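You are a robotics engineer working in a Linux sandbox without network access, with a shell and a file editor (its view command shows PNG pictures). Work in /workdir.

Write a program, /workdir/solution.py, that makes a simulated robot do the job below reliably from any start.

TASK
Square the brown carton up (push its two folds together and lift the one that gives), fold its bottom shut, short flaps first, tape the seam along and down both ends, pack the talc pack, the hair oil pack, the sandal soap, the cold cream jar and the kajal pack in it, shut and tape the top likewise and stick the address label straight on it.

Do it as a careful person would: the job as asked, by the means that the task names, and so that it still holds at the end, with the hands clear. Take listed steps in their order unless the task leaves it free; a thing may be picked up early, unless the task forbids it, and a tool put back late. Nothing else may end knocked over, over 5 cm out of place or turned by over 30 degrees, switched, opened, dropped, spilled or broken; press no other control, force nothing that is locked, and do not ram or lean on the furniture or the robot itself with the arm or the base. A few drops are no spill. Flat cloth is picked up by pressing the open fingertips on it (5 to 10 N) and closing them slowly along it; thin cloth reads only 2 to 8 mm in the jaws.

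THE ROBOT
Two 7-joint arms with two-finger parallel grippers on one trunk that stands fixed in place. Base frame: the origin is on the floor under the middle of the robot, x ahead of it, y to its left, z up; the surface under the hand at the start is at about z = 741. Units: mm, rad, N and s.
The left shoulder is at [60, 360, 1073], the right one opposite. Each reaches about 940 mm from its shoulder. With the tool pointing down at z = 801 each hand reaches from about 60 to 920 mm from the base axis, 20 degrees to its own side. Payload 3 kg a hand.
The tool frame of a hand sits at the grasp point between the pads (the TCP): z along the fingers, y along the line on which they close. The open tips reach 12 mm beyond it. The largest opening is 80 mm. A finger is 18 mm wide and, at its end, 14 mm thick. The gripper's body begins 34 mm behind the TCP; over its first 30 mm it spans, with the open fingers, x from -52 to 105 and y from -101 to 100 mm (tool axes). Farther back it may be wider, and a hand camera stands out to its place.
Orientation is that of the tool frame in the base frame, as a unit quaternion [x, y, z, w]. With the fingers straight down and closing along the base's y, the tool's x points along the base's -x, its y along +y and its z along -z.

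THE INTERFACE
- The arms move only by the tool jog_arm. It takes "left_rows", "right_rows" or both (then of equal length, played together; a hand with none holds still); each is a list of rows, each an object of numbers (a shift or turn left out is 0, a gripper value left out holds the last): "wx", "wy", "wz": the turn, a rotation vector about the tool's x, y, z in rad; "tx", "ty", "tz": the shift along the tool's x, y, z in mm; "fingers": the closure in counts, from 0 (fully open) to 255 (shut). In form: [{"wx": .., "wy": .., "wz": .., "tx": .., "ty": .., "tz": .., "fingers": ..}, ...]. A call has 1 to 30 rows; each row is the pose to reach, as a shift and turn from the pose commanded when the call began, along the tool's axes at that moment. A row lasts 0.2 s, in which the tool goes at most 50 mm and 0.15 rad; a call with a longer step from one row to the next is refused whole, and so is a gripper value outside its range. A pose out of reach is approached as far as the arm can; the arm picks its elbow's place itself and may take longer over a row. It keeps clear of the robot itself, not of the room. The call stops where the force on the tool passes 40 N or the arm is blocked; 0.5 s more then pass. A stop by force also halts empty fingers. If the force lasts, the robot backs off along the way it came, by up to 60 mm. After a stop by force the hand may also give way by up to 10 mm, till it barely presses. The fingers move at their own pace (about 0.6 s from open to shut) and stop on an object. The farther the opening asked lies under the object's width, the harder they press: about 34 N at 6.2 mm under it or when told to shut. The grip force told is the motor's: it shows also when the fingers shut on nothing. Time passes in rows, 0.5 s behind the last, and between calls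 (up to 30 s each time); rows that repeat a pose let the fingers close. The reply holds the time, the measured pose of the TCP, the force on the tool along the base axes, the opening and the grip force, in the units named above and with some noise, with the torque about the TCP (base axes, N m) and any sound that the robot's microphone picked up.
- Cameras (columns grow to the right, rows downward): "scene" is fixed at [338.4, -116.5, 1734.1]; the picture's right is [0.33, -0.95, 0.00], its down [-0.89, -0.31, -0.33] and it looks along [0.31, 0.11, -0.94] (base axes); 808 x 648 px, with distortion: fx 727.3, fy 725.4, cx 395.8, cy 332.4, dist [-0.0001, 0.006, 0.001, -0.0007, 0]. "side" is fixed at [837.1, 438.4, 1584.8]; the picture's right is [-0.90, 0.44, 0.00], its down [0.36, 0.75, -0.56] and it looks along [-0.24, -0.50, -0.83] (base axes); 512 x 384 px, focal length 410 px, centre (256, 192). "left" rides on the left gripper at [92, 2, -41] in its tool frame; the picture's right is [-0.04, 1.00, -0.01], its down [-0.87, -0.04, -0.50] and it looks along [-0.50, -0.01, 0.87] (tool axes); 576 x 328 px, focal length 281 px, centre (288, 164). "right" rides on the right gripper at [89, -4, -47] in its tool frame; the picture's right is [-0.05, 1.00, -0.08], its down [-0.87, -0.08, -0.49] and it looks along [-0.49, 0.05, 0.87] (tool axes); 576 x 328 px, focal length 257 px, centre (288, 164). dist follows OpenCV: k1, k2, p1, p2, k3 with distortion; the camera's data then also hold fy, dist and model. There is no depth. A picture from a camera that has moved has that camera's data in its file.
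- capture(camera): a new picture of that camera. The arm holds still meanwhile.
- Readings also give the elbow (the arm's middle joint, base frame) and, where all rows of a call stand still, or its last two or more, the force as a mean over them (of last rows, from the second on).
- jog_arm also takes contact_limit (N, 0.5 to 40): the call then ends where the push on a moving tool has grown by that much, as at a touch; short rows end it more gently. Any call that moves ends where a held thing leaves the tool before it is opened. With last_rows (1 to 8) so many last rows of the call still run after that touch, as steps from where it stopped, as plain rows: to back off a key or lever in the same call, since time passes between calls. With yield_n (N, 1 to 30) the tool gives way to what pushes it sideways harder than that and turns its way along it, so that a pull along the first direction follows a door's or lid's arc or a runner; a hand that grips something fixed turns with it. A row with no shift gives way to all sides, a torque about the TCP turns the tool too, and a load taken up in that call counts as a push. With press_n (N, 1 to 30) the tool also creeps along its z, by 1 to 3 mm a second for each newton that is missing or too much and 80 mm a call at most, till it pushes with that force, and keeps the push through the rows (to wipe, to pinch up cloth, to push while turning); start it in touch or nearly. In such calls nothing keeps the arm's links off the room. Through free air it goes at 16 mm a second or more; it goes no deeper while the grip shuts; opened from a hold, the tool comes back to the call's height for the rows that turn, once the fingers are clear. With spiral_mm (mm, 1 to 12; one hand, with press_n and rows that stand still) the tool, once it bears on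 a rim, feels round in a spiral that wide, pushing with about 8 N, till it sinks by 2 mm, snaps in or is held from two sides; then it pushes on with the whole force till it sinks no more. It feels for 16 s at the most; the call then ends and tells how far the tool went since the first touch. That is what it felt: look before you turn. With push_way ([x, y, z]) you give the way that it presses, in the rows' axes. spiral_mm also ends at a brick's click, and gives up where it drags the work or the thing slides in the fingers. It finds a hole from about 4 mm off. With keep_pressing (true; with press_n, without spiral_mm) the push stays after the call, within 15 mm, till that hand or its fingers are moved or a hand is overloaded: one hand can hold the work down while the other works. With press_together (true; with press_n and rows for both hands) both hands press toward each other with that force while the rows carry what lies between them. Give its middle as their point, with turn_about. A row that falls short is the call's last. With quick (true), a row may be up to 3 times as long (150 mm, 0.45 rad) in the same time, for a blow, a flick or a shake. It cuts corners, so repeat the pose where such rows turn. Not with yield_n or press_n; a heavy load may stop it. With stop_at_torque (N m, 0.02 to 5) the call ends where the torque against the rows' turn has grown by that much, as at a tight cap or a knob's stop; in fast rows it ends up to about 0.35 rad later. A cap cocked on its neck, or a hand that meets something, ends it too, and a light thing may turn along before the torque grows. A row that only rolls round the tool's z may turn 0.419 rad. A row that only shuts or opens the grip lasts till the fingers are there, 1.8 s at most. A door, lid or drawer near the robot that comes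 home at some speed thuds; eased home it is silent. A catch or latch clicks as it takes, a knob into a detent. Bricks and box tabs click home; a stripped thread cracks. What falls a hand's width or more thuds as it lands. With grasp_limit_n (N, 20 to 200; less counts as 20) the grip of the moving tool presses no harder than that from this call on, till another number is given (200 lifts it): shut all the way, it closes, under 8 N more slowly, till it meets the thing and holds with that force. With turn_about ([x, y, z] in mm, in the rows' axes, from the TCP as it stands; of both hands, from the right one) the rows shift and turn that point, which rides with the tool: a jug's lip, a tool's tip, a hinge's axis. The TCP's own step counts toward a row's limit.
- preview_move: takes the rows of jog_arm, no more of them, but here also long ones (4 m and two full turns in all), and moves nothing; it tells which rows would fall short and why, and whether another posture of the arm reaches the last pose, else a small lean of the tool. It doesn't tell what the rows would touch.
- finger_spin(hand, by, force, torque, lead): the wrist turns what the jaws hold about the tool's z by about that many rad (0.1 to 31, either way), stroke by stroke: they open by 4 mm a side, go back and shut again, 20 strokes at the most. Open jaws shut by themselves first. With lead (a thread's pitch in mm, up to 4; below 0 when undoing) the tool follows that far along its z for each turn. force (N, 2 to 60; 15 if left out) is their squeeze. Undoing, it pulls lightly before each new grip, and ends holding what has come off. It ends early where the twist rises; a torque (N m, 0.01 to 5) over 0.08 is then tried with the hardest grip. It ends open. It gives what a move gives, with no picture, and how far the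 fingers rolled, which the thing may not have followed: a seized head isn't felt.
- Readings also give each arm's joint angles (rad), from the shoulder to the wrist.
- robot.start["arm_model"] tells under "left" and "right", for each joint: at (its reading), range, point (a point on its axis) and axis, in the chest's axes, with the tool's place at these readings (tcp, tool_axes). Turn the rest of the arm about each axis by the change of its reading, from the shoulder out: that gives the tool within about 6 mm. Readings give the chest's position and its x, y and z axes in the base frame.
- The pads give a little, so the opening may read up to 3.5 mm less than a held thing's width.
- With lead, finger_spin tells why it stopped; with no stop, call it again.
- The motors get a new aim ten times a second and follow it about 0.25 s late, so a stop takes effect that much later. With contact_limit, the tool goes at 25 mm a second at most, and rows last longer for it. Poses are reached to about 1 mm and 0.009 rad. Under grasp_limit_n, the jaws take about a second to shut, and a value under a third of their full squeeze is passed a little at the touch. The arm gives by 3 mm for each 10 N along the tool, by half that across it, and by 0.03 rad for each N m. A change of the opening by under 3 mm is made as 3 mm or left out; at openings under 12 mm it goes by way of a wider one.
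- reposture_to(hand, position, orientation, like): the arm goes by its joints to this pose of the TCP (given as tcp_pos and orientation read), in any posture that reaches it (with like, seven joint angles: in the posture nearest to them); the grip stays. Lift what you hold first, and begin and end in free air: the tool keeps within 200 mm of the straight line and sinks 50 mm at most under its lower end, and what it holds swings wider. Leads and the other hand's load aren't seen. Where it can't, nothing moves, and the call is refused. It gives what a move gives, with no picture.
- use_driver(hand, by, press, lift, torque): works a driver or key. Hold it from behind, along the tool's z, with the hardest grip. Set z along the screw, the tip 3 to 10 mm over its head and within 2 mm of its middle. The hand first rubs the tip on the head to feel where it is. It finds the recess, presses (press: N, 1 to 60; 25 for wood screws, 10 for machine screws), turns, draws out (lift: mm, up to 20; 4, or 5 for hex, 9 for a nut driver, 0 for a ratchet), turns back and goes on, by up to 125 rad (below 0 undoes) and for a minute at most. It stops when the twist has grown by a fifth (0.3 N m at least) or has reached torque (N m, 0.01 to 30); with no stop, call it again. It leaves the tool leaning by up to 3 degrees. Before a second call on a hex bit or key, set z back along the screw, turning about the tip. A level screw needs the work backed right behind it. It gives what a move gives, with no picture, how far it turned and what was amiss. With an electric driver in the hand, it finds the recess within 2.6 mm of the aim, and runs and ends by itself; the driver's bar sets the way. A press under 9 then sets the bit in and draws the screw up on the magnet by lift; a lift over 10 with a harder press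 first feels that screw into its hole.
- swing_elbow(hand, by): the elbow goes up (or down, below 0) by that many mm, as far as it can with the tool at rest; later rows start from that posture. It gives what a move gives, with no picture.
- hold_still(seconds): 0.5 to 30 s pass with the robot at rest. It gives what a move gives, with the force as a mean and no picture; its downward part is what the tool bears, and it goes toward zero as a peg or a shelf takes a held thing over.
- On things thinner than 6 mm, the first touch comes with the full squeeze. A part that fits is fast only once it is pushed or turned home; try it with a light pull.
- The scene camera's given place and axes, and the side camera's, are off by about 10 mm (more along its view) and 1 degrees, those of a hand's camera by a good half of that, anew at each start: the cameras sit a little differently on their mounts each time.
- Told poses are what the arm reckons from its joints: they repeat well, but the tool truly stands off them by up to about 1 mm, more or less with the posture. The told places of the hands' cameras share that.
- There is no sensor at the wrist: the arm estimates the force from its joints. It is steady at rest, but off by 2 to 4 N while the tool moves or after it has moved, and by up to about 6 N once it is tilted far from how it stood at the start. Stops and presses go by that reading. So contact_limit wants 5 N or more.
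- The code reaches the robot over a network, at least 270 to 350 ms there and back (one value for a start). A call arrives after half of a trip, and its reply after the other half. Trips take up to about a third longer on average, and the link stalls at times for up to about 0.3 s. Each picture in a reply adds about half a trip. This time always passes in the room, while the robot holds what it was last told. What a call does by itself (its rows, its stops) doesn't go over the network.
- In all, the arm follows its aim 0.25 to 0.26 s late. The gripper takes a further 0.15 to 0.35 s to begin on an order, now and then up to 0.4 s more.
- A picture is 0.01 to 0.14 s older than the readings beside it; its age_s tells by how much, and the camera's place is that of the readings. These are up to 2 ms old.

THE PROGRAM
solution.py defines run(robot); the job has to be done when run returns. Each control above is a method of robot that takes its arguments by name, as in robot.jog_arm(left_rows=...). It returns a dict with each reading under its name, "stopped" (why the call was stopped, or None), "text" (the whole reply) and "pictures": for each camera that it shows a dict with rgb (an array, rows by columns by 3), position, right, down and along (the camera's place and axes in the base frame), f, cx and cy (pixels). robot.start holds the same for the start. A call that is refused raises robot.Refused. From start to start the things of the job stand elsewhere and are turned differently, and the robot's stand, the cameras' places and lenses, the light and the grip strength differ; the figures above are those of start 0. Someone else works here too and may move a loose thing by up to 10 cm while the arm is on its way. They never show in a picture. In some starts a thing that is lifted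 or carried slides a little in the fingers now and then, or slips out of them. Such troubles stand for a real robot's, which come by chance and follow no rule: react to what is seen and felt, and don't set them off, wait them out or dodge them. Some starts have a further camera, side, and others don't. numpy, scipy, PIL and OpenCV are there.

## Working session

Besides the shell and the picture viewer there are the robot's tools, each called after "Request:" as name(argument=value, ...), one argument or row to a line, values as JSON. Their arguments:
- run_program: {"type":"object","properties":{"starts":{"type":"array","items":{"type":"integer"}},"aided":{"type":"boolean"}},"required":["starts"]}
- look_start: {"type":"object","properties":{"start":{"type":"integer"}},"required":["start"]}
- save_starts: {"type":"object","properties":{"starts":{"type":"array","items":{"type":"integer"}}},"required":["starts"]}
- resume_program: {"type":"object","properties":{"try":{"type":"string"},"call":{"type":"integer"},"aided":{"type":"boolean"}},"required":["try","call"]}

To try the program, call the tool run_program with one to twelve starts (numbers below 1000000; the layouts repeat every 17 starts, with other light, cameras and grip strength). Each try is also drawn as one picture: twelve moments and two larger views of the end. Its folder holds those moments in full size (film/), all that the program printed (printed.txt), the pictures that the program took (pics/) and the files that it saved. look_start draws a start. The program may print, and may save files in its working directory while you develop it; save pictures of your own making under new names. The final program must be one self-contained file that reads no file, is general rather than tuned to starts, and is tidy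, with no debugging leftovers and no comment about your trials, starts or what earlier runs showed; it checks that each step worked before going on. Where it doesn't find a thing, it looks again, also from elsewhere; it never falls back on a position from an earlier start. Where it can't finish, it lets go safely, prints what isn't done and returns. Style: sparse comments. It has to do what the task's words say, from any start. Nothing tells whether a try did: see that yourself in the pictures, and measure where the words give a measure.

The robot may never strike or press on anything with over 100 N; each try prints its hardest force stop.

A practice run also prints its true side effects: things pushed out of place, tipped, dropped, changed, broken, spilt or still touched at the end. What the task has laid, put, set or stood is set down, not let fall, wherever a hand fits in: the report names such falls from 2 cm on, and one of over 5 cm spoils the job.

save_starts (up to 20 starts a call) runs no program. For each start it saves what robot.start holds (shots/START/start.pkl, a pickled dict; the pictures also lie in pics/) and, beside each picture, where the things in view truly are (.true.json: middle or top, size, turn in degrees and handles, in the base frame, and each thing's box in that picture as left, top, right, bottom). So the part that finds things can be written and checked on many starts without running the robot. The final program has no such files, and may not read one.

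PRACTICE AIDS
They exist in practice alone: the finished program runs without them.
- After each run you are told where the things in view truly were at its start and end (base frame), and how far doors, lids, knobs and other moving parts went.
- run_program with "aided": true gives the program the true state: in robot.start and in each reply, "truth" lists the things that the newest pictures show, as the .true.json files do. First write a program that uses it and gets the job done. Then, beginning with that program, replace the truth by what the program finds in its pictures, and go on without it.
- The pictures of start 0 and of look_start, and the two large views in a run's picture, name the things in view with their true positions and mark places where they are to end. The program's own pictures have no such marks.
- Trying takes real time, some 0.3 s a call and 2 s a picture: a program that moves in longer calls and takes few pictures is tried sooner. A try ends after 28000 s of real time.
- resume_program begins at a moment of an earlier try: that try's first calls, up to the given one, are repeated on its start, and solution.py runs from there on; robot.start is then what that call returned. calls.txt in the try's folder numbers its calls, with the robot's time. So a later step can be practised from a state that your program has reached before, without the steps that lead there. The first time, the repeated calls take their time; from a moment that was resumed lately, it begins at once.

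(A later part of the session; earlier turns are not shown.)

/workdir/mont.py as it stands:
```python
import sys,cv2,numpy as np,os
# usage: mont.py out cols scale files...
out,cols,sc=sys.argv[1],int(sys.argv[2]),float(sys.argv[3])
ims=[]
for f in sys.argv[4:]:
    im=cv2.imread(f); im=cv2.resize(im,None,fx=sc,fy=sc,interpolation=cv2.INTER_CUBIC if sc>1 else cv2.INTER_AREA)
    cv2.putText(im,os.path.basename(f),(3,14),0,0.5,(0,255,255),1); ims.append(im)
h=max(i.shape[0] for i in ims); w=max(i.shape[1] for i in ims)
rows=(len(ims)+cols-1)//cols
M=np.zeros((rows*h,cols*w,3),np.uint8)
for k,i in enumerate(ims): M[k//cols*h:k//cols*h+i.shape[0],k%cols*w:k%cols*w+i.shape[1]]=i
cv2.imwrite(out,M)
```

View /workdir/v/a.png

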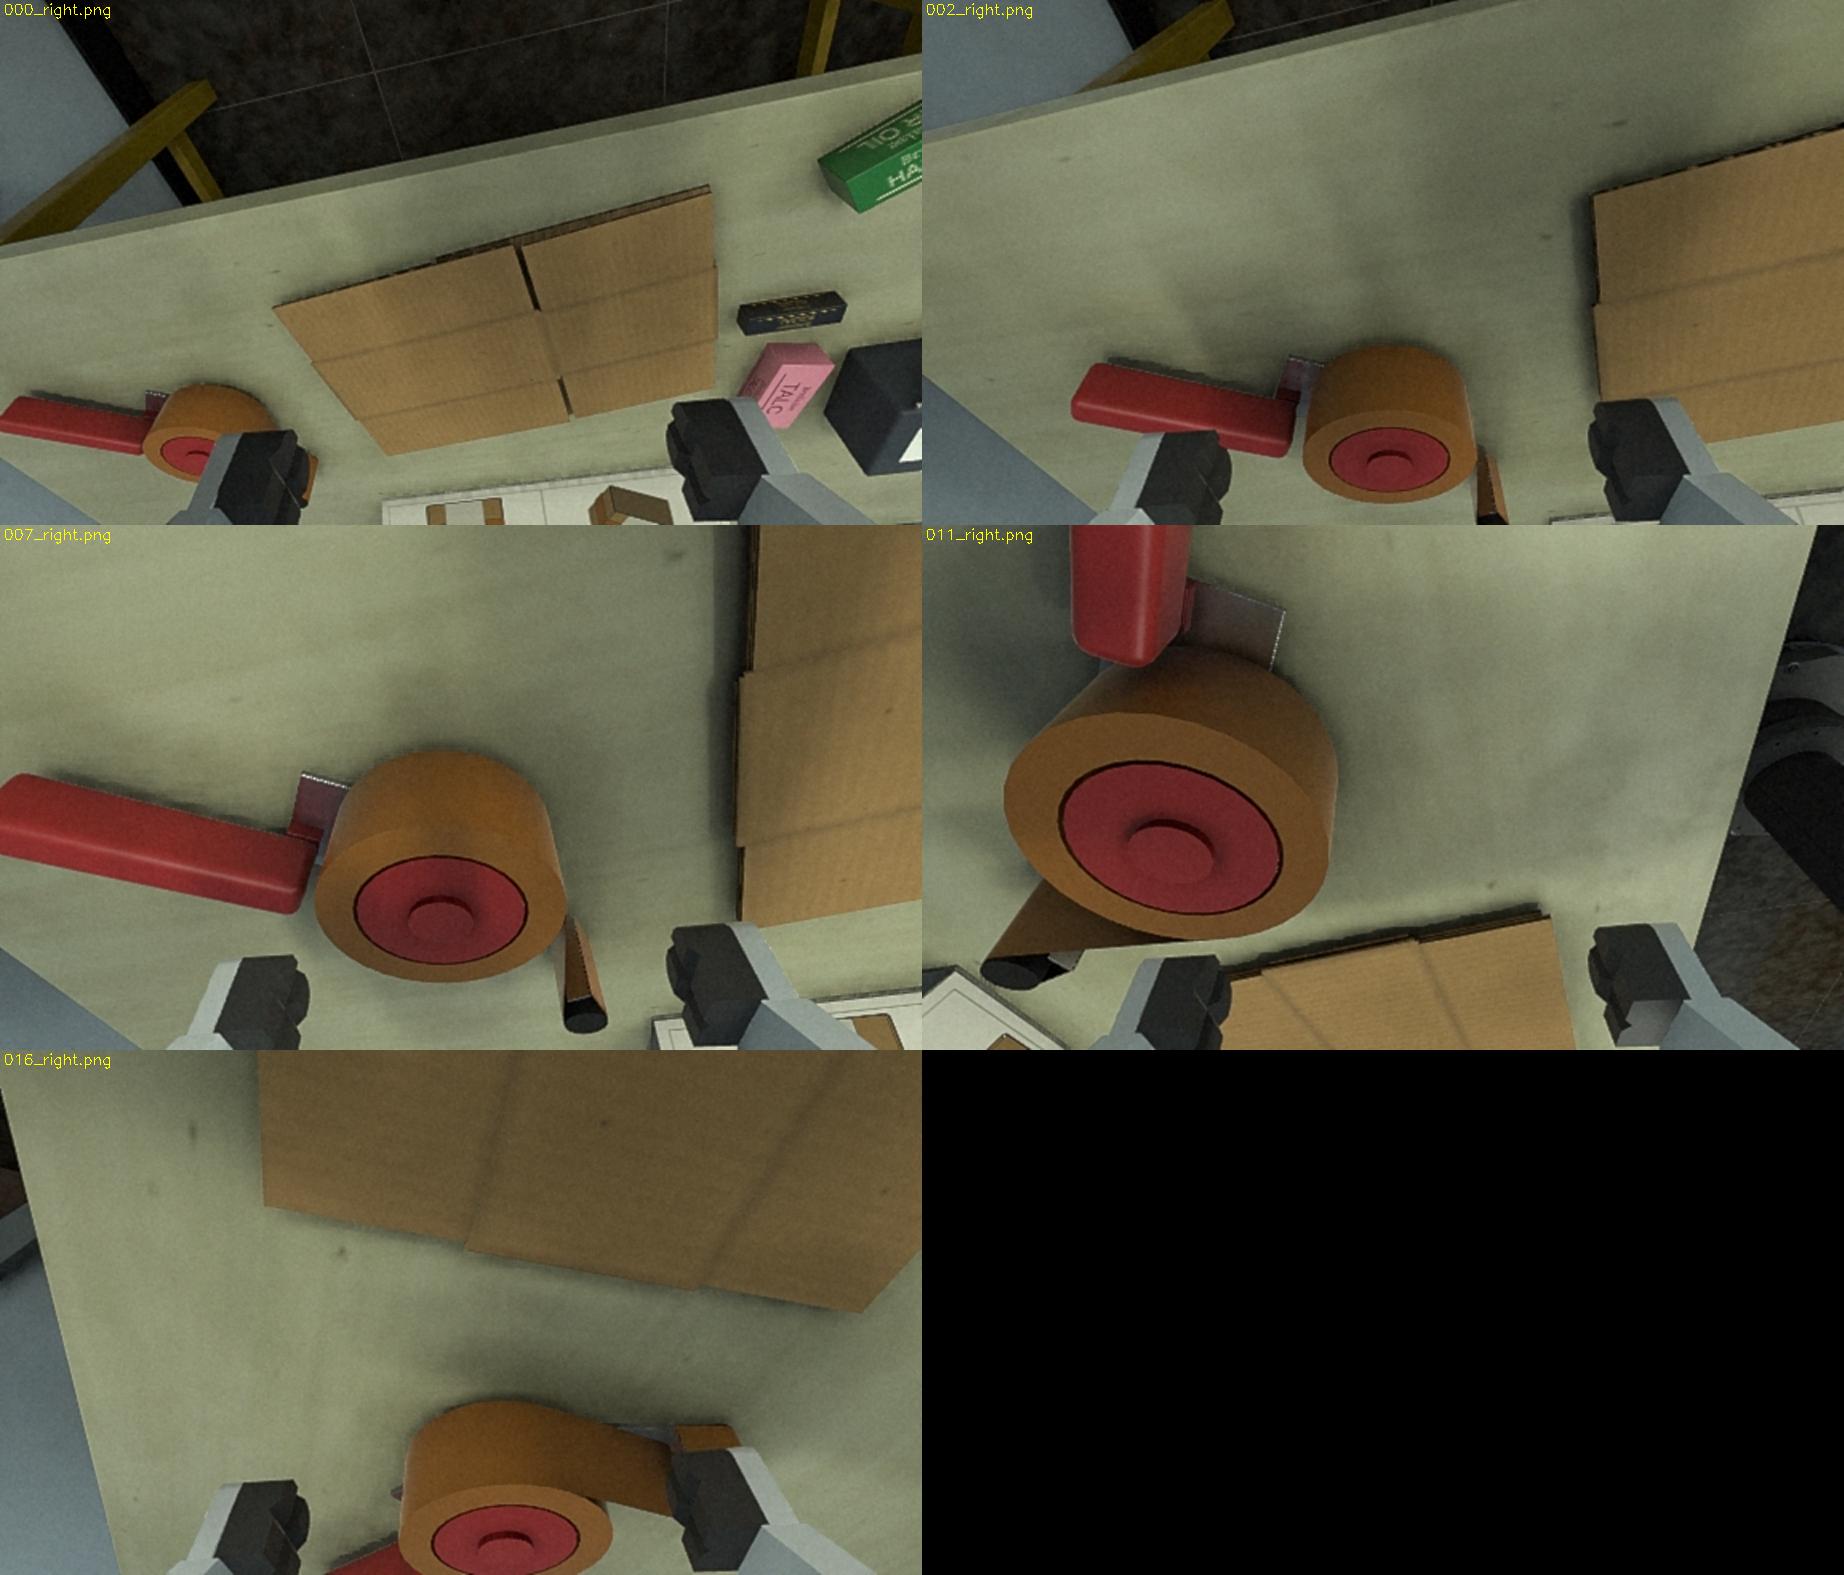

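View /workdir/v/b.png

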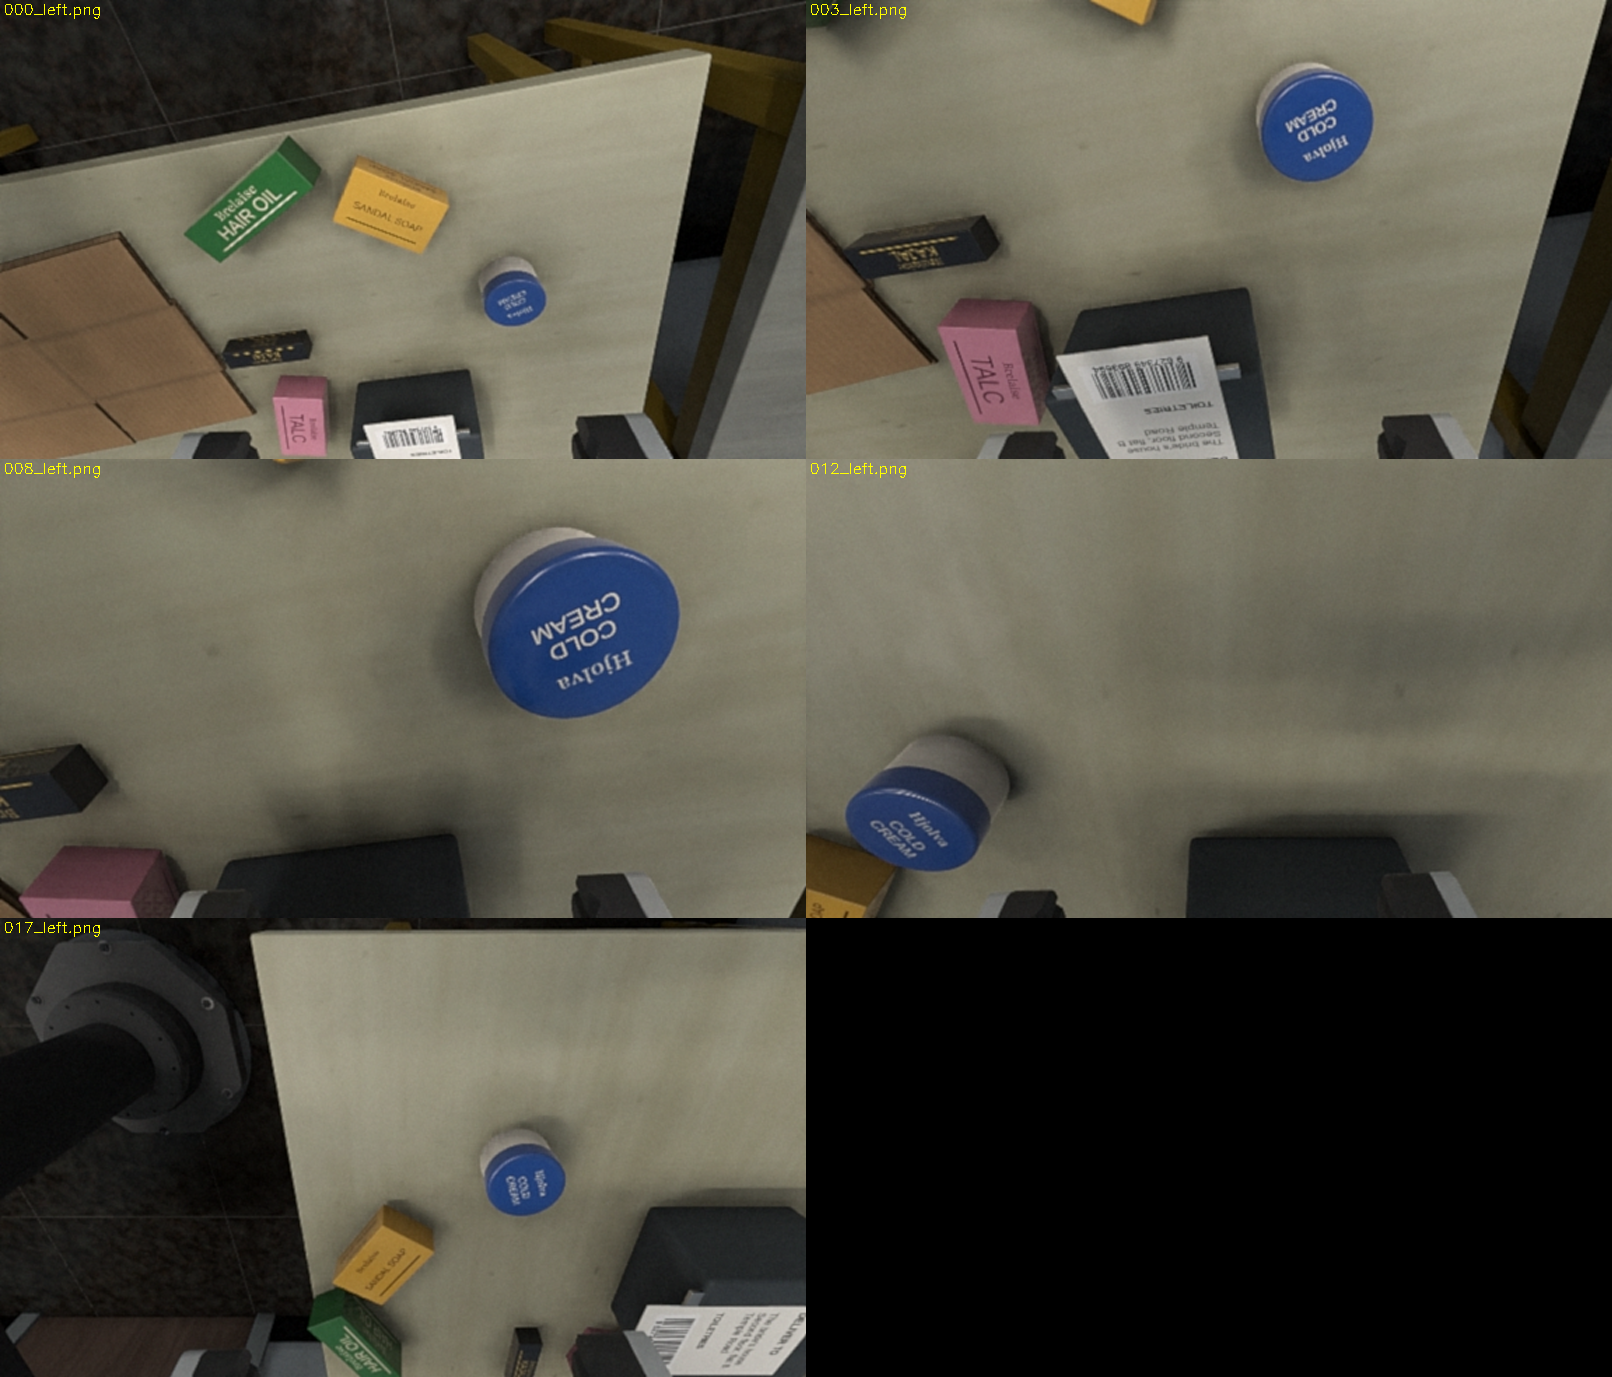

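View /workdir/runs/002_start13/film.png

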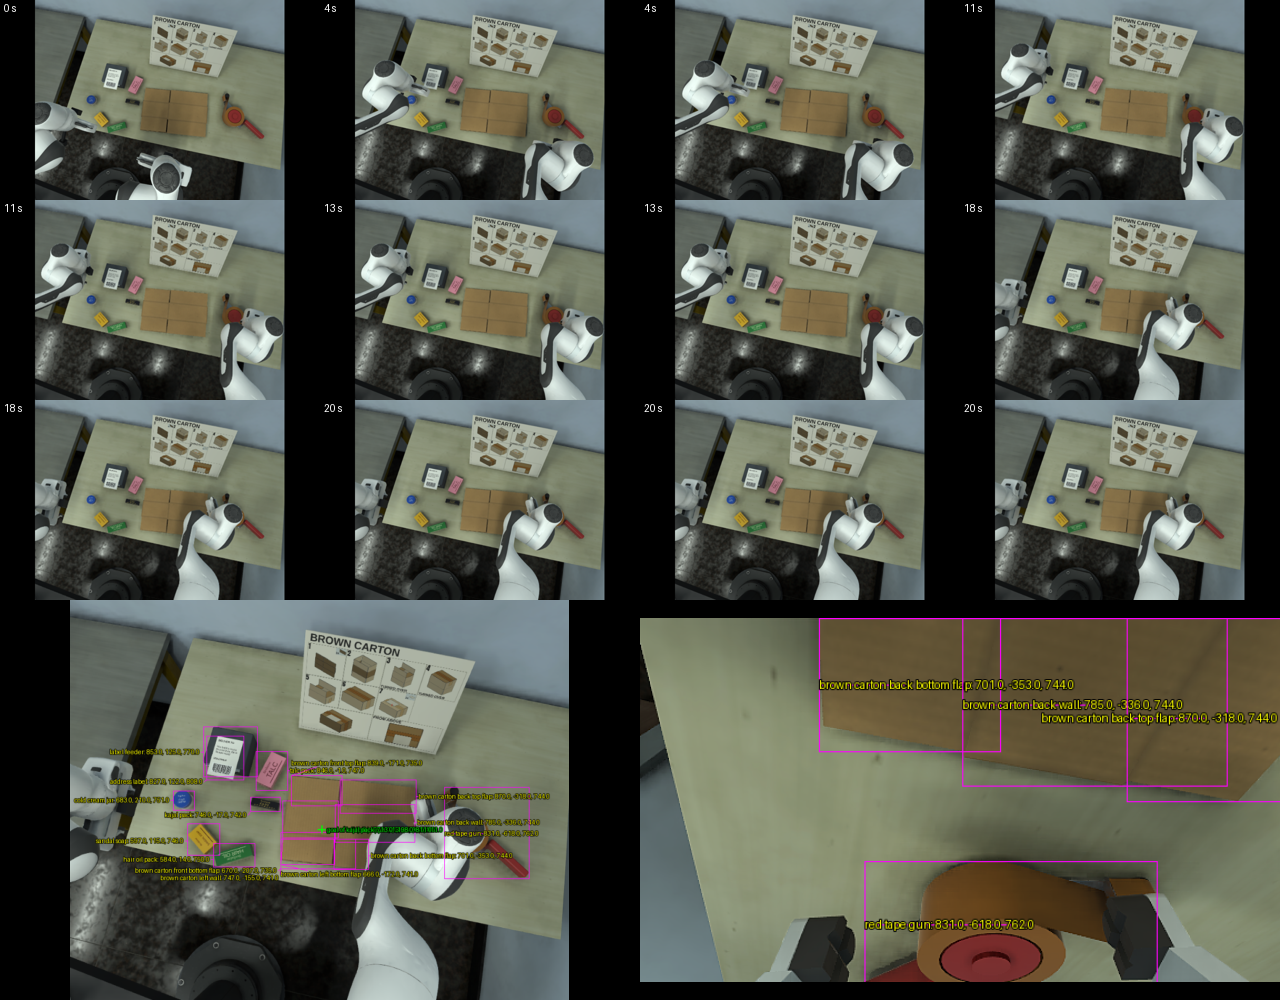

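```bash
cd /workdir; mkdir -p src exp; cat > src/a_base.py <<'E'
import cv2
import numpy as np
from scipy import ndimage
from scipy.optimize import least_squares
from scipy.spatial.transform import Rotation

HANDS = ("left", "right")
EX, EY, EZ = np.eye(3)
rad, deg = np.radians, np.degrees


class Failed(Exception):
    pass


# ---------------------------------------------------------------- geometry

def unit(v):
    v = np.asarray(v, float)
    return v / np.linalg.norm(v)


def wrap(angle, period=360.0):
    return (angle + period / 2) % period - period / 2


def heading(v):
    return deg(np.arctan2(v[1], v[0]))


def rot(axis, angle):
    return Rotation.from_rotvec(unit(axis) * rad(angle)).as_matrix()


def pose(p=(0, 0, 0), R=np.eye(3)):
    T = np.eye(4)
    T[:3, :3], T[:3, 3] = R, p
    return T


def inv(T):
    return pose(-T[:3, :3].T @ T[:3, 3], T[:3, :3].T)


def apply(T, points):
    return np.asarray(points, float) @ T[:3, :3].T + T[:3, 3]


def flat_pose(x, y, z, yaw):
    return pose((x, y, z), rot(EZ, yaw))


def shifted(T, by):
    return pose(T[:3, 3] + np.asarray(by, float), T[:3, :3])


def turn_about(point, axis, angle):
    R = rot(axis, angle)
    return pose(np.asarray(point, float) - R @ point, R)


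def aim(z, x):
    """Tool axes with the fingers along z and the camera's side toward x."""
    z = unit(z)
    y = unit(np.cross(z, x))
    return np.column_stack([np.cross(y, z), y, z])


def rotvec(R):
    return Rotation.from_matrix(R).as_rotvec()


def gap(A, B):
    return np.linalg.norm(A[:3, 3] - B[:3, 3]), np.linalg.norm(rotvec(A[:3, :3].T @ B[:3, :3]))


def blend(A, B, s):
    turn = Rotation.from_rotvec(rotvec(A[:3, :3].T @ B[:3, :3]) * s).as_matrix()
    return pose(A[:3, 3] * (1 - s) + B[:3, 3] * s, A[:3, :3] @ turn)


DOWN = aim(-EZ, -EX)
E
cat > src/b_arms.py <<'E'


# ---------------------------------------------------------------- arms

class Arms:
    """Moves the tools through poses of the base frame and keeps track of what is commanded."""

    def __init__(self, robot):
        self.robot = robot
        self.last = robot.start
        self.cmd = {h: self.measured(h) for h in HANDS}

    def measured(self, hand):
        return pose(self.last[hand + "_tcp_pos"], Rotation.from_quat(self.last[hand + "_orientation"]).as_matrix())

    def force(self, hand):
        return np.array(self.last[hand + "_force"], float)

    def width(self, hand):
        return self.last[hand + "_grip_width"]

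    def joints(self, hand):
        return np.array(self.last[hand + "_joint angles"], float)

    def call(self, control, **args):
        reply = getattr(self.robot, control)(**args)
        self.last = {**self.last, **reply}
        return reply

    def rows(self, hand, poses, opening=None):
        rows = []
        for T in poses:
            D = inv(self.cmd[hand]) @ T
            row = dict(zip(("tx", "ty", "tz", "wx", "wy", "wz"), map(float, np.r_[D[:3, 3], rotvec(D[:3, :3])])))
            if opening is not None:
                row["fingers"] = int(round(255 * (1 - np.clip(opening, 0, 80) / 80)))
            rows.append(row)
        return rows

    def move(self, ways, step=45.0, turn=0.14, opening=None, **options):
        """ways: a pose or a list of poses for each hand. Returns why the move was stopped, or None."""
        ways = {h: [w] if isinstance(w, np.ndarray) else list(w) for h, w in ways.items()}
        legs = max(map(len, ways.values()))
        ways = {h: [self.cmd[h]] + w + w[-1:] * (legs - len(w)) for h, w in ways.items()}
        dense = {h: [] for h in ways}
        for k in range(legs):
            spans = [gap(w[k], w[k + 1]) for w in ways.values()]
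            n = max(1, int(np.ceil(max(max(d / step, a / turn) for d, a in spans) - 1e-6)))
            for h, w in ways.items():
                dense[h] += [blend(w[k], w[k + 1], (i + 1) / n) for i in range(n)]
        for k in range(0, len(next(iter(dense.values()))), 30):
            part = {h: d[k:k + 30] for h, d in dense.items()}
            reply = self.call("jog_arm", **{h + "_rows": self.rows(h, d, opening) for h, d in part.items()}, **options)
            for h, d in part.items():
                self.cmd[h] = d[-1]
                off, twist = gap(d[-1], self.measured(h))
                if reply["stopped"] or "press_n" in options or off > 14 or twist > 0.12:
                    self.resync(h)
            if reply["stopped"]:
                return reply["stopped"]
        return None

    def resync(self, hand):
        self.cmd[hand] = self.measured(hand)

    def grip(self, hands, opening, **options):
        hands = [hands] if isinstance(hands, str) else hands
        self.move({h: self.cmd[h] for h in hands}, opening=opening, **options)
        return self.width(hands[0])
E
cat > dev.py <<'E'
import glob, time, pickle, os, json
for _f in sorted(glob.glob('/workdir/src/*.py')):
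    exec(compile(open(_f).read(), _f, 'exec'))
np.set_printoptions(precision=1, suppress=True, linewidth=200)
STD = ('time_s','left_','right_','chest','left joints','right joints')
def extra(r):
    return ' | '.join(l for l in r['text'].split('\n') if not l.startswith(STD))
class Log:
    """Prints a line for each call."""
    def __init__(s, robot, quiet=False):
        s.r = robot; s.start = robot.start; s.Refused = robot.Refused; s.n = 0; s.T = {}; s.quiet = quiet
        s.note(robot.start)
    def note(s, r):
        s.seen = [t['name'] for t in r.get('truth') or []]
        for t in r.get('truth') or []: s.T[t['name']] = t
    def __getattr__(s, name):
        f = getattr(s.r, name)
        def g(**k):
            r = f(**k); s.n += 1; s.note(r)
            hs = [h for h in HANDS if h+'_rows' in k or k.get('hand') == h] or ([] if name == 'capture' else HANDS)
            if name == 'preview_move': print(f'  [{s.n}] preview', r['text']); return r
            print(f"  [{s.n}] {r.get('time_s')} {name} {k.get('camera','')}", *[f"{h[0].upper()} {np.array(r[h+'_tcp_pos'])} F{np.array(r[h+'_force'])} w{r[h+'_grip_width']}" for h in hs], 'STOP '+str(r['stopped']) if r['stopped'] else '', extra(r), flush=True)
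            return r
        return g
    def carton(s):
        o = []
        for n in s.seen:
            t = s.T[n]
            if 'now' in t: o.append(f"{''.join(w[0] for w in n.split()[2:])}={t['now']:.0f}")
            elif n in ('brown carton','brown carton inside') or 'tape' in n or 'address' in n: o.append(f"[{n} {t.get('centre', t.get('top'))} yaw {t.get('yaw')} tilt {t.get('tilt')} {t.get('size')}]")
        print('   truth:', *o)
E
cat > solution.py <<'E'
import sys; sys.path.insert(0,'/workdir')
from dev import *
def run(robot):
    robot = Log(robot); A = Arms(robot)
    c = robot.start['pictures']['right']
    Tc = inv(A.cmd['right']) @ pose(c['position'], np.column_stack([c['right'],c['down'],c['along']]))
    nose = np.array([935,-505,762.])
    for d,x,dist in (((0,0,-1),(-1,0,0),190),((0.0,-0.6,-1),(0,1,0),170),((0.0,0.8,-1),(0,-1,0),170),((.9,-0.25,-1),(-1,0,0),190)):
        z = unit(d); dn = -unit(np.array(x)-z*(z@x)); 
        C = pose(nose - z*dist, np.column_stack([np.cross(dn,z),dn,z]))
        A.move({'right': [shifted(A.cmd['right'],(0,0,30)), C @ inv(Tc)]})
        A.call('capture', camera='right')
    A.move({'right': pose((700,-450,900),DOWN)})
    t = robot.T['brown carton']; zt = t['foot_top_z'][0]
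    F = flat_pose(*t['centre'][:2], zt, t['yaw']+90)
    # drag nearer
    RL = rot(EX,-25) @ aim(-EZ, EY); RR = rot(EX,25) @ aim(-EZ, -EY)
    A.move({'right': F @ pose((0,-150,40),DOWN)}, opening=80)
    A.move({'right': F @ pose((0,-150,10),DOWN)}, contact_limit=6)
    print(A.last['text'])
    A.move({'right': shifted(A.cmd['right'],F[:3,:3]@(-70,-20,0))}, press_n=6, step=15)
    print(A.last['text'])
    A.move({'right': shifted(A.cmd['right'],(0,0,100))}); robot.carton()
    A.call('capture', camera='scene'); robot.carton()
E
```

```text
(no output)
```

Request:
run_program(
  starts=[13],
  aided=true,
)

```text
start 13: the program ran to its end; ended at 19 s after 14 calls; force stops 0; side effects: none; picture: runs/003_start13/film.png
truly, at the start (base frame, mm): brown carton middle [754.0, -189.0, 735.0], turned -78.0 degrees; talc pack middle [846.0, -1.0, 747.0], turned -8.0 degrees; brown carton inside top [713.0, -198.0, 811.0], turned -78.0 degrees; hair oil pack middle [584.0, 14.0, 750.0], turned 125.0 degrees; sandal soap middle [597.0, 115.0, 746.0], turned 62.0 degrees; cold cream jar middle [683.0, 210.0, 751.0], turned -65.0 degrees; kajal pack middle [746.0, -17.0, 742.0], turned -84.0 degrees; address label middle [827.0, 122.0, 808.0], turned -84.0 degrees; brown carton front bottom flap middle [670.0, -207.0, 735.0], turned to 0.0 degrees (shut 90.0, open 0.0); brown carton left bottom flap middle [666.0, -172.0, 741.0], turned to 0.0 degrees (shut 90.0, open 0.0); brown carton back bottom flap middle [701.0, -353.0, 744.0], turned to 0.0 degrees (shut 90.0, open 0.0); brown carton right bottom flap middle [712.0, -387.0, 737.0], turned to -0.0 degrees (shut 90.0, open 0.0); label feeder middle [853.0, 125.0, 770.0], turned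 -84.0 degrees; brown carton left wall middle [747.0, -155.0, 741.0], turned to 2.0 degrees (shut 90.0, open 0.0); brown carton back wall middle [785.0, -336.0, 744.0], turned to 178.0 degrees (shut 90.0, open 0.0); brown carton left top flap middle [828.0, -138.0, 741.0], turned to 0.0 degrees (shut 90.0, open 0.0)
truly, at the end (base frame, mm): brown carton middle [696.0, -221.0, 735.0], turned -79.0 degrees; talc pack middle [846.0, -1.0, 747.0], turned -8.0 degrees; brown carton inside top [654.0, -229.0, 811.0], turned -79.0 degrees; hair oil pack middle [584.0, 14.0, 750.0], turned 125.0 degrees; sandal soap middle [597.0, 115.0, 746.0], turned 62.0 degrees; cold cream jar middle [683.0, 210.0, 751.0], turned -65.0 degrees; kajal pack middle [746.0, -17.0, 742.0], turned -84.0 degrees; address label middle [827.0, 122.0, 808.0], turned -84.0 degrees; brown carton back wall middle [723.0, -369.0, 744.0], turned to 178.0 degrees (shut 90.0, open 0.0); brown carton back bottom flap middle [638.0, -384.0, 744.0], turned to 0.0 degrees (shut 90.0, open 0.0); brown carton back top flap middle [808.0, -353.0, 744.0], turned to 0.0 degrees (shut 90.0, open 0.0); brown carton front bottom flap middle [611.0, -237.0, 735.0], turned to 0.0 degrees (shut 90.0, open 0.0); brown carton front top flap middle [781.0, -205.0, 735.0], turned to 0.0 degrees (shut 90.0, open 0.0); brown carton left wall middle [689.0, -187.0, 741.0], turned to 2.0 degrees (shut 90.0, open 0.0); brown carton left bottom flap middle [608.0, -202.0, 741.0], turned to 0.0 degrees (shut 90.0, open 0.0); brown carton left top flap middle [770.0, -172.0, 741.0], turned to 0.0 degrees (shut 90.0, open 0.0)
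truly, parts that move: brown carton front bottom flap turns from 90 (shut) to 0 (open) degrees: 0 at the start, 0 to 0 on the way, 0 at the end; brown carton left bottom flap turns from 90 (shut) to 0 (open) degrees: 0 at the start, 0 to 0 on the way, 0 at the end; brown carton back bottom flap turns from 90 (shut) to 0 (open) degrees: 0 at the start, 0 to 0 on the way, 0 at the end; brown carton right bottom flap turns from 90 (shut) to 0 (open) degrees: -0 at the start, -0 to -0 on the way, -0 at the end; brown carton left wall turns from 90 (shut) to 0 (open) degrees: 2 at the start, 2 to 2 on the way, 2 at the end; brown carton back wall turns from 90 (shut) to 0 (open) degrees: 178 at the start, 178 to 178 on the way, 178 at the end; brown carton left top flap turns from 90 (shut) to 0 (open) degrees: 0 at the start, 0 to 0 on the way, 0 at the end; brown carton back top flap turns from 90 (shut) to 0 (open) degrees: 0 at the start, 0 to 0 on the way, 0 at the end
row's line, as far along as the tool got
time_s: 14.9
left_tcp_pos: [552.2, 129.7, 970.6]
left_orientation: [0.0, 1.0, 0.0, 0.0]
left_force: [0.0, 0.0, -1.4]
left_ft_torque: [-0.05, 0.05, 0.08]
left_grip_width: 80.0
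left_grip_force: 0.0
left_joint angles: [0.353, 0.113, 0.086, 2.204, -0.014, 0.824, 0.447]
left_elbow: [168.1, 312.9, 1378.0]
right_tcp_pos: [784.5, -336.3, 758.1]
right_orientation: [-0.105, 0.994, 0.0, 0.0]
right_force: [1.2, -0.8, 0.4]
right_ft_torque: [0.15, 0.11, 0.16]
right_grip_width: 80.0
right_grip_force: 0.0
right_joint angles: [0.016, 0.981, 0.023, 1.382, -0.026, 0.78, -0.164]
right_elbow: [367.9, -353.2, 1180.0]
right joints allow a turn about the tool's z of: [2.618, -3.84]
chest position: [-0.0, 0.0, 1073.1]
chest axes: [[1.0, 0.0, 0.0], [0.0, 1.0, 0.0], [0.0, 0.0, 1.0]]
stopped in row 1 (right hand): the force on the tool changed by as much as was asked; the commanded pose now lies on the row's line, as far along as the tool got
  [12] 16.8 jog_arm  R [ 721.2 -370.3  757.8] F[1.1 0.7 4.6] w80.0  
time_s: 16.8
left_tcp_pos: [552.1, 129.8, 970.6]
left_orientation: [0.0, 1.0, 0.0, 0.0]
left_force: [0.7, 0.3, -1.3]
left_ft_torque: [-0.07, 0.12, 0.07]
left_grip_width: 80.0
left_grip_force: 0.1
left_joint angles: [0.353, 0.113, 0.086, 2.204, -0.014, 0.824, 0.447]
left_elbow: [168.1, 312.9, 1378.0]
right_tcp_pos: [721.2, -370.3, 757.8]
right_orientation: [-0.104, 0.995, 0.003, 0.002]
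right_force: [1.1, 0.7, 4.6]
right_ft_torque: [0.33, -0.04, 0.02]
right_grip_width: 80.0
right_grip_force: 0.2
right_joint angles: [-0.04, 0.806, 0.024, 1.724, -0.021, 0.607, -0.215]
right_elbow: [344.9, -369.2, 1232.1]
right joints allow a turn about the tool's z of: [2.793, -4.014]
chest position: [-0.1, 0.1, 1073.1]
chest axes: [[1.0, 0.0, 0.0001], [0.0, 1.0, -0.0001], [-0.0001, 0.0001, 1.0]]
  [13] 18.3 jog_arm  R [ 720.  -369.8  855.1] F[0.9 0.  0.1] w80.0  
   truth: [brown carton [696.0, -221.0, 735.0] yaw -79.0 tilt 0 [220.0, 96.0, 4.0]] [brown carton inside [654.0, -229.0, 811.0] yaw -79.0 tilt None [208.0, 138.0]] [address label [827.0, 122.0, 808.0] yaw -84.0 tilt 0 [76.0, 114.0, 0.0]] bw=178 bbf=0 btf=0 fbf=0 ftf=0 lw=2 lbf=0 ltf=0
  [14] None capture scene  taken
   truth: [brown carton [696.0, -221.0, 735.0] yaw -79.0 tilt 0 [220.0, 96.0, 4.0]] [brown carton inside [654.0, -229.0, 811.0] yaw -79.0 tilt None [208.0, 138.0]] [address label [827.0, 122.0, 808.0] yaw -84.0 tilt 0 [76.0, 114.0, 0.0]] bw=178 bbf=0 btf=0 fbf=0 ftf=0 lw=2 lbf=0 ltf=0
```

```bash
cd /workdir; grep '^  \[' runs/003_start13/printed.txt | cut -c1-260; python3 mont.py v/a.png 2 1.2 $(ls runs/003_start13/pics/*right.png | tail -4)
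```

```text
  [1] 3.1 jog_arm  R [ 777.7 -406.3  933.4] F[ 1.7 -1.6 -0.5] w80.0  right hand out of reach, approached as far as the arm can: row 9 (row 9: the arm is stretched; short by 24.0 mm and 0.035 rad)
  [2] None capture right  taken
  [3] 4.9 jog_arm  R [ 776.3 -405.6  944.3] F[ 1.4 -1.  -0.3] w80.0  right hand out of reach, approached as far as the arm can: row 1 (row 1: the arm is stretched; short by 19.0 mm and 0.0 rad)
  [4] None capture right  taken
  [5] 6.5 jog_arm  R [ 774.4 -406.   954. ] F[ 0.8 -0.6  0.9] w80.0  right hand out of reach, approached as far as the arm can: row 1 (row 1: the arm is stretched; short by 20.0 mm and 0.0 rad)
  [6] None capture right  taken
  [7] 8.4 jog_arm  R [ 772.9 -405.6  975. ] F[ 1.  -1.6  0.7] w80.0  right hand out of reach, approached as far as the arm can: row 1 (row 1: the arm is stretched; short by 11.0 mm and 0.0 rad)
  [8] None capture right  taken
  [9] 11.2 jog_arm  R [ 699.2 -450.5  900.4] F[ 0.2 -1.   1.2] w80.0  
  [10] 13.2 jog_arm  R [ 784.9 -335.6  771.2] F[ 1.4 -1.2  1. ] w80.0  
  [11] 14.9 jog_arm  R [ 784.5 -336.3  758.1] F[ 1.2 -0.8  0.4] w80.0 STOP stopped in row 1 (right hand): the force on the tool changed by as much as was asked; the commanded pose now lies on the row's line, as far along as the tool got stopped in row 1 (right
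  [12] 16.8 jog_arm  R [ 721.2 -370.3  757.8] F[1.1 0.7 4.6] w80.0  
  [13] 18.3 jog_arm  R [ 720.  -369.8  855.1] F[0.9 0.  0.1] w80.0  
  [14] None capture scene  taken
```

View /workdir/v/a.png

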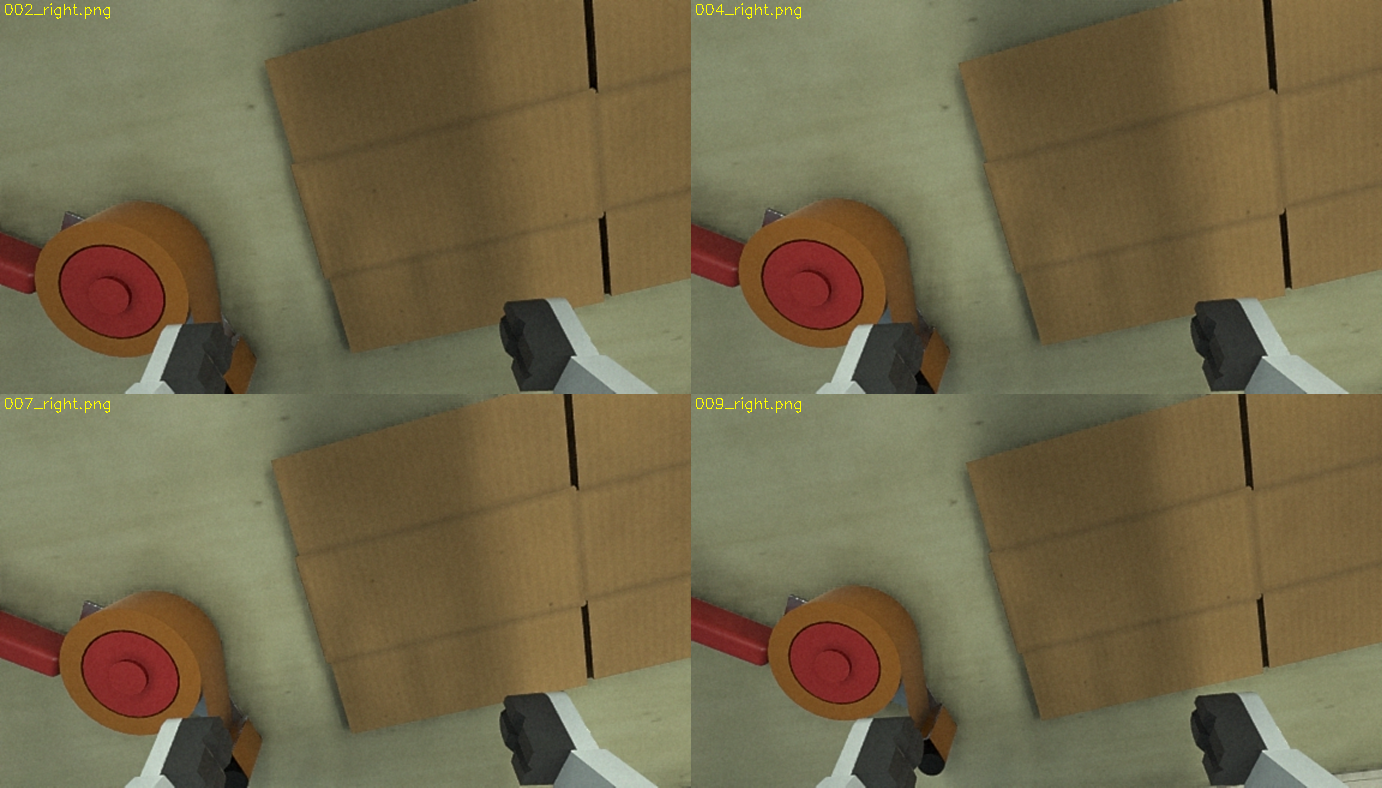

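```bash
cd /workdir; cat > src/c_cam.py <<'E'


# ---------------------------------------------------------------- cameras

class View:
    def __init__(self, picture, name=""):
        self.name = name
        self.rgb = np.ascontiguousarray(picture["rgb"], np.uint8)
        axes = np.column_stack([picture["right"], picture["down"], picture["along"]])
        self.T = pose(picture["position"], Rotation.from_matrix(axes).as_matrix())
        self.f = np.array([picture["f"], picture.get("fy") or picture["f"]], float)
        self.c = np.array([picture["cx"], picture["cy"]], float) - 0.5
        dist = picture.get("dist")
        self.dist = np.zeros(5) if dist is None else np.r_[np.asarray(dist, float), np.zeros(5)][:5]
        self.size = self.rgb.shape[1::-1]

    def distort(self, xy):
        k1, k2, p1, p2, k3 = self.dist
        x, y = xy[..., 0], xy[..., 1]
        r2 = np.minimum(x * x + y * y, 3.0)
        k = 1 + r2 * (k1 + r2 * (k2 + r2 * k3))
        return np.stack([x * k + 2 * p1 * x * y + p2 * (r2 + 2 * x * x), y * k + p1 * (r2 + 2 * y * y) + 2 * p2 * x * y], -1)

    def project(self, points):
        q = apply(inv(self.T), points)
        xy = q[..., :2] / np.maximum(q[..., 2:], 1e-3)
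        return np.clip((self.distort(xy) if self.dist.any() else xy) * self.f + self.c, -2e4, 2e4)

    def rays(self, pixels):
        seen = (np.asarray(pixels, float) - self.c) / self.f
        xy = seen
        for _ in range(6 if self.dist.any() else 0):
            xy = xy + seen - self.distort(xy)
        return np.concatenate([xy, np.ones_like(xy[..., :1])], -1) @ self.T[:3, :3].T

    def at_height(self, pixels, z):
        d = self.rays(pixels)
        return self.T[:3, 3] + d * (z - self.T[2, 3]) / d[..., 2:]

    def inside(self, pixels, margin=0):
        return np.all((pixels >= margin) & (pixels <= np.array(self.size) - 1 - margin), -1)

    def plan(self, frame, xs, ys, image=None):
        """The picture as it falls on the xy plane of frame, indexed by x, then y."""
        grid = np.stack([*np.meshgrid(xs, ys, indexing="ij"), np.zeros((len(xs), len(ys)))], -1)
        pixels = self.project(apply(frame, grid)).astype(np.float32)
        return cv2.remap(self.rgb if image is None else image, pixels, None, cv2.INTER_LINEAR), self.inside(pixels)
E
cat >> dev.py <<'E'
def load(png):
    d = json.load(open(png[:-4]+'.json')); d['rgb'] = cv2.imread(png)[..., ::-1]
    return View(d, png[:-4].split('_')[-1])
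def save(name, rgb): cv2.imwrite(name, np.ascontiguousarray(rgb[..., ::-1]))
def planimg(v, F, x0, x1, y0, y1, s=3, g=20):
    """x to the right, y up"""
    im = np.ascontiguousarray(v.plan(F, np.arange(x0, x1, 1/s), np.arange(y1, y0, -1/s))[0].transpose(1,0,2))
    for x in range(int(np.ceil(x0/g))*g, int(x1), g):
        cv2.putText(im, str(x), (int((x-x0)*s)-8, 10), 0, 0.33, (255,255,0), 1)
        for y in range(int(np.ceil(y0/g))*g, int(y1), g):
            cv2.circle(im, (int((x-x0)*s), int((y1-y)*s)), 1, (0,255,255), -1)
    for y in range(int(np.ceil(y0/g))*g, int(y1), g): cv2.putText(im, str(y), (0, int((y1-y)*s)+4), 0, 0.33, (255,255,0), 1)
    return im
E
python3 - <<'E'
from dev import *
v=load('runs/002_start13/pics/000_scene.png')
save('v/a.png',np.hstack([planimg(v,flat_pose(804,-709,z,63),-80,260,-90,90,2.5) for z in (775,789)]))
E
sed -i 's/            if reply\["stopped"\]:\n                return/XX/' src/b_arms.py
python3 - <<'E'
s=open('/workdir/src/b_arms.py').read()
s=s.replace('''            for h, d in part.items():
                self.cmd[h] = d[-1]
                off, twist = gap(d[-1], self.measured(h))
                if reply["stopped"] or "press_n" in options or off > 14 or twist > 0.12:
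                    self.resync(h)
            if reply["stopped"]:
                return reply["stopped"]
''','''            why = reply["stopped"] or ("out of reach" if "out of reach" in reply["text"] else None)
            for h, d in part.items():
                self.cmd[h] = d[-1]
                off, twist = gap(d[-1], self.measured(h))
                if why or "press_n" in options or off > 14 or twist > 0.12:
                    self.resync(h)
            if why:
                return why
''')
open('/workdir/src/b_arms.py','w').write(s)
s=open('/workdir/dev.py').read()
s=s.replace("'STOP '+str(r['stopped']) if r['stopped'] else ''","'STOP' if r['stopped'] else ''").replace("if not l.startswith(STD))","if not l.startswith(STD)).replace('the force on the tool changed by as much as was asked; the commanded pose now lies on the row\\'s line, as far along as the tool got','touch')")
open('/workdir/dev.py','w').write(s)
E
```

```text
(no output)
```

View /workdir/v/a.png

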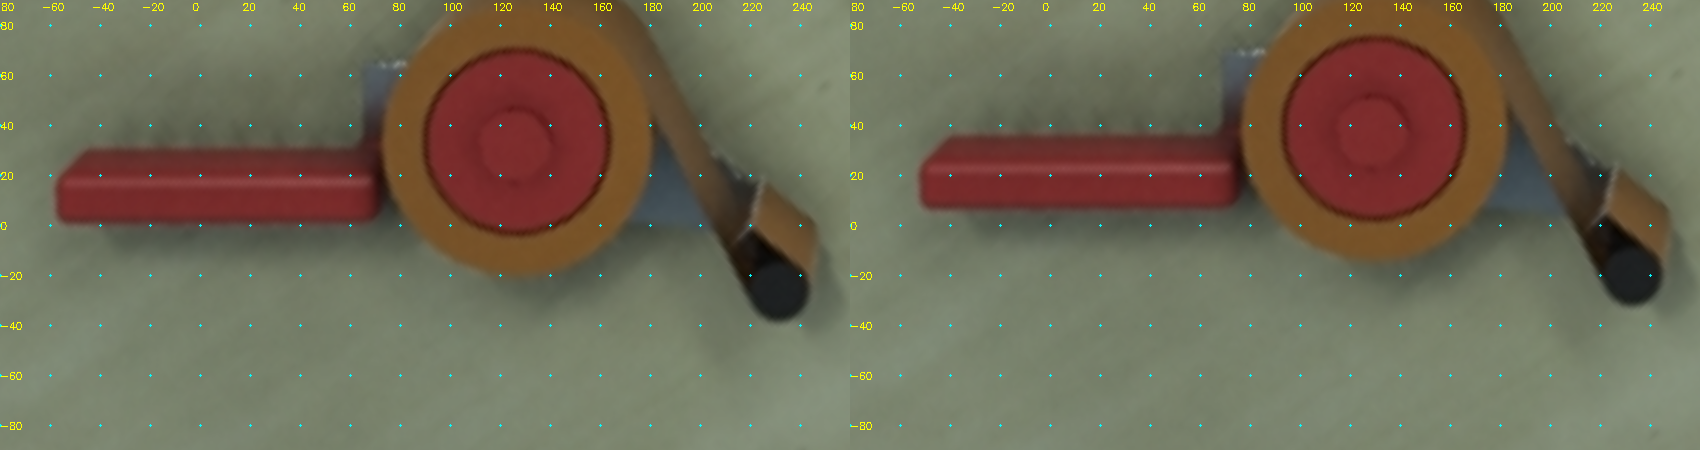

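```bash
cd /workdir; cat >> dev.py <<'E'
def mount(robot, A, h):
    return inv(pose(robot.start[h+'_tcp_pos'], Rotation.from_quat(robot.start[h+'_orientation']).as_matrix())) @ View(robot.start['pictures'][h]).T
def campose(Tc, at, d, up, dist):
    z = unit(d); dn = -unit(np.array(up)-z*(z@np.array(up)))
    return pose(np.array(at) - z*dist, np.column_stack([np.cross(dn,z),dn,z])) @ inv(Tc)
E
cat > solution.py <<'E'
import sys; sys.path.insert(0,'/workdir')
from dev import *
def run(robot):
    robot = Log(robot); A = Arms(robot)
    Tc = mount(robot, A, 'left')
    G = flat_pose(804,-709,762,63)
    H = pose((45,0,-2), aim(-EZ,-EX))
    A.move({'right': [shifted(G@H,(0,0,120)), shifted(G@H,(0,0,50))]}, opening=45)
    A.call('capture', camera='right')
    A.move({'right': G@H}, contact_limit=8)
    A.grip('right', 0); print(A.last['right_grip_force'])
    A.move({'right': shifted(G@H,(0,0,100))}, step=15)
    r=A.call('hold_still', seconds=1); print(r['right_ft_torque'], r['right_grip_force'])
    A.call('capture', camera='right'); robot.carton()
    G2 = flat_pose(560,-230,860,90)
    A.move({'right': G2@H}, step=30)
    nose = apply(G2,(215,-25,0))
    for d,x,dist in (((0,0,-1),(0,1,0),190),((0.0,-1.0,-1),(0,1,0),150),((1,-0.8,-1),(-1,0,0),150)):
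        A.move({'left': campose(Tc,nose,d,x,dist)})
        A.call('capture', camera='left'); robot.carton()
    A.call('capture', camera='right'); robot.carton()
E
```

```text
(no output)
```

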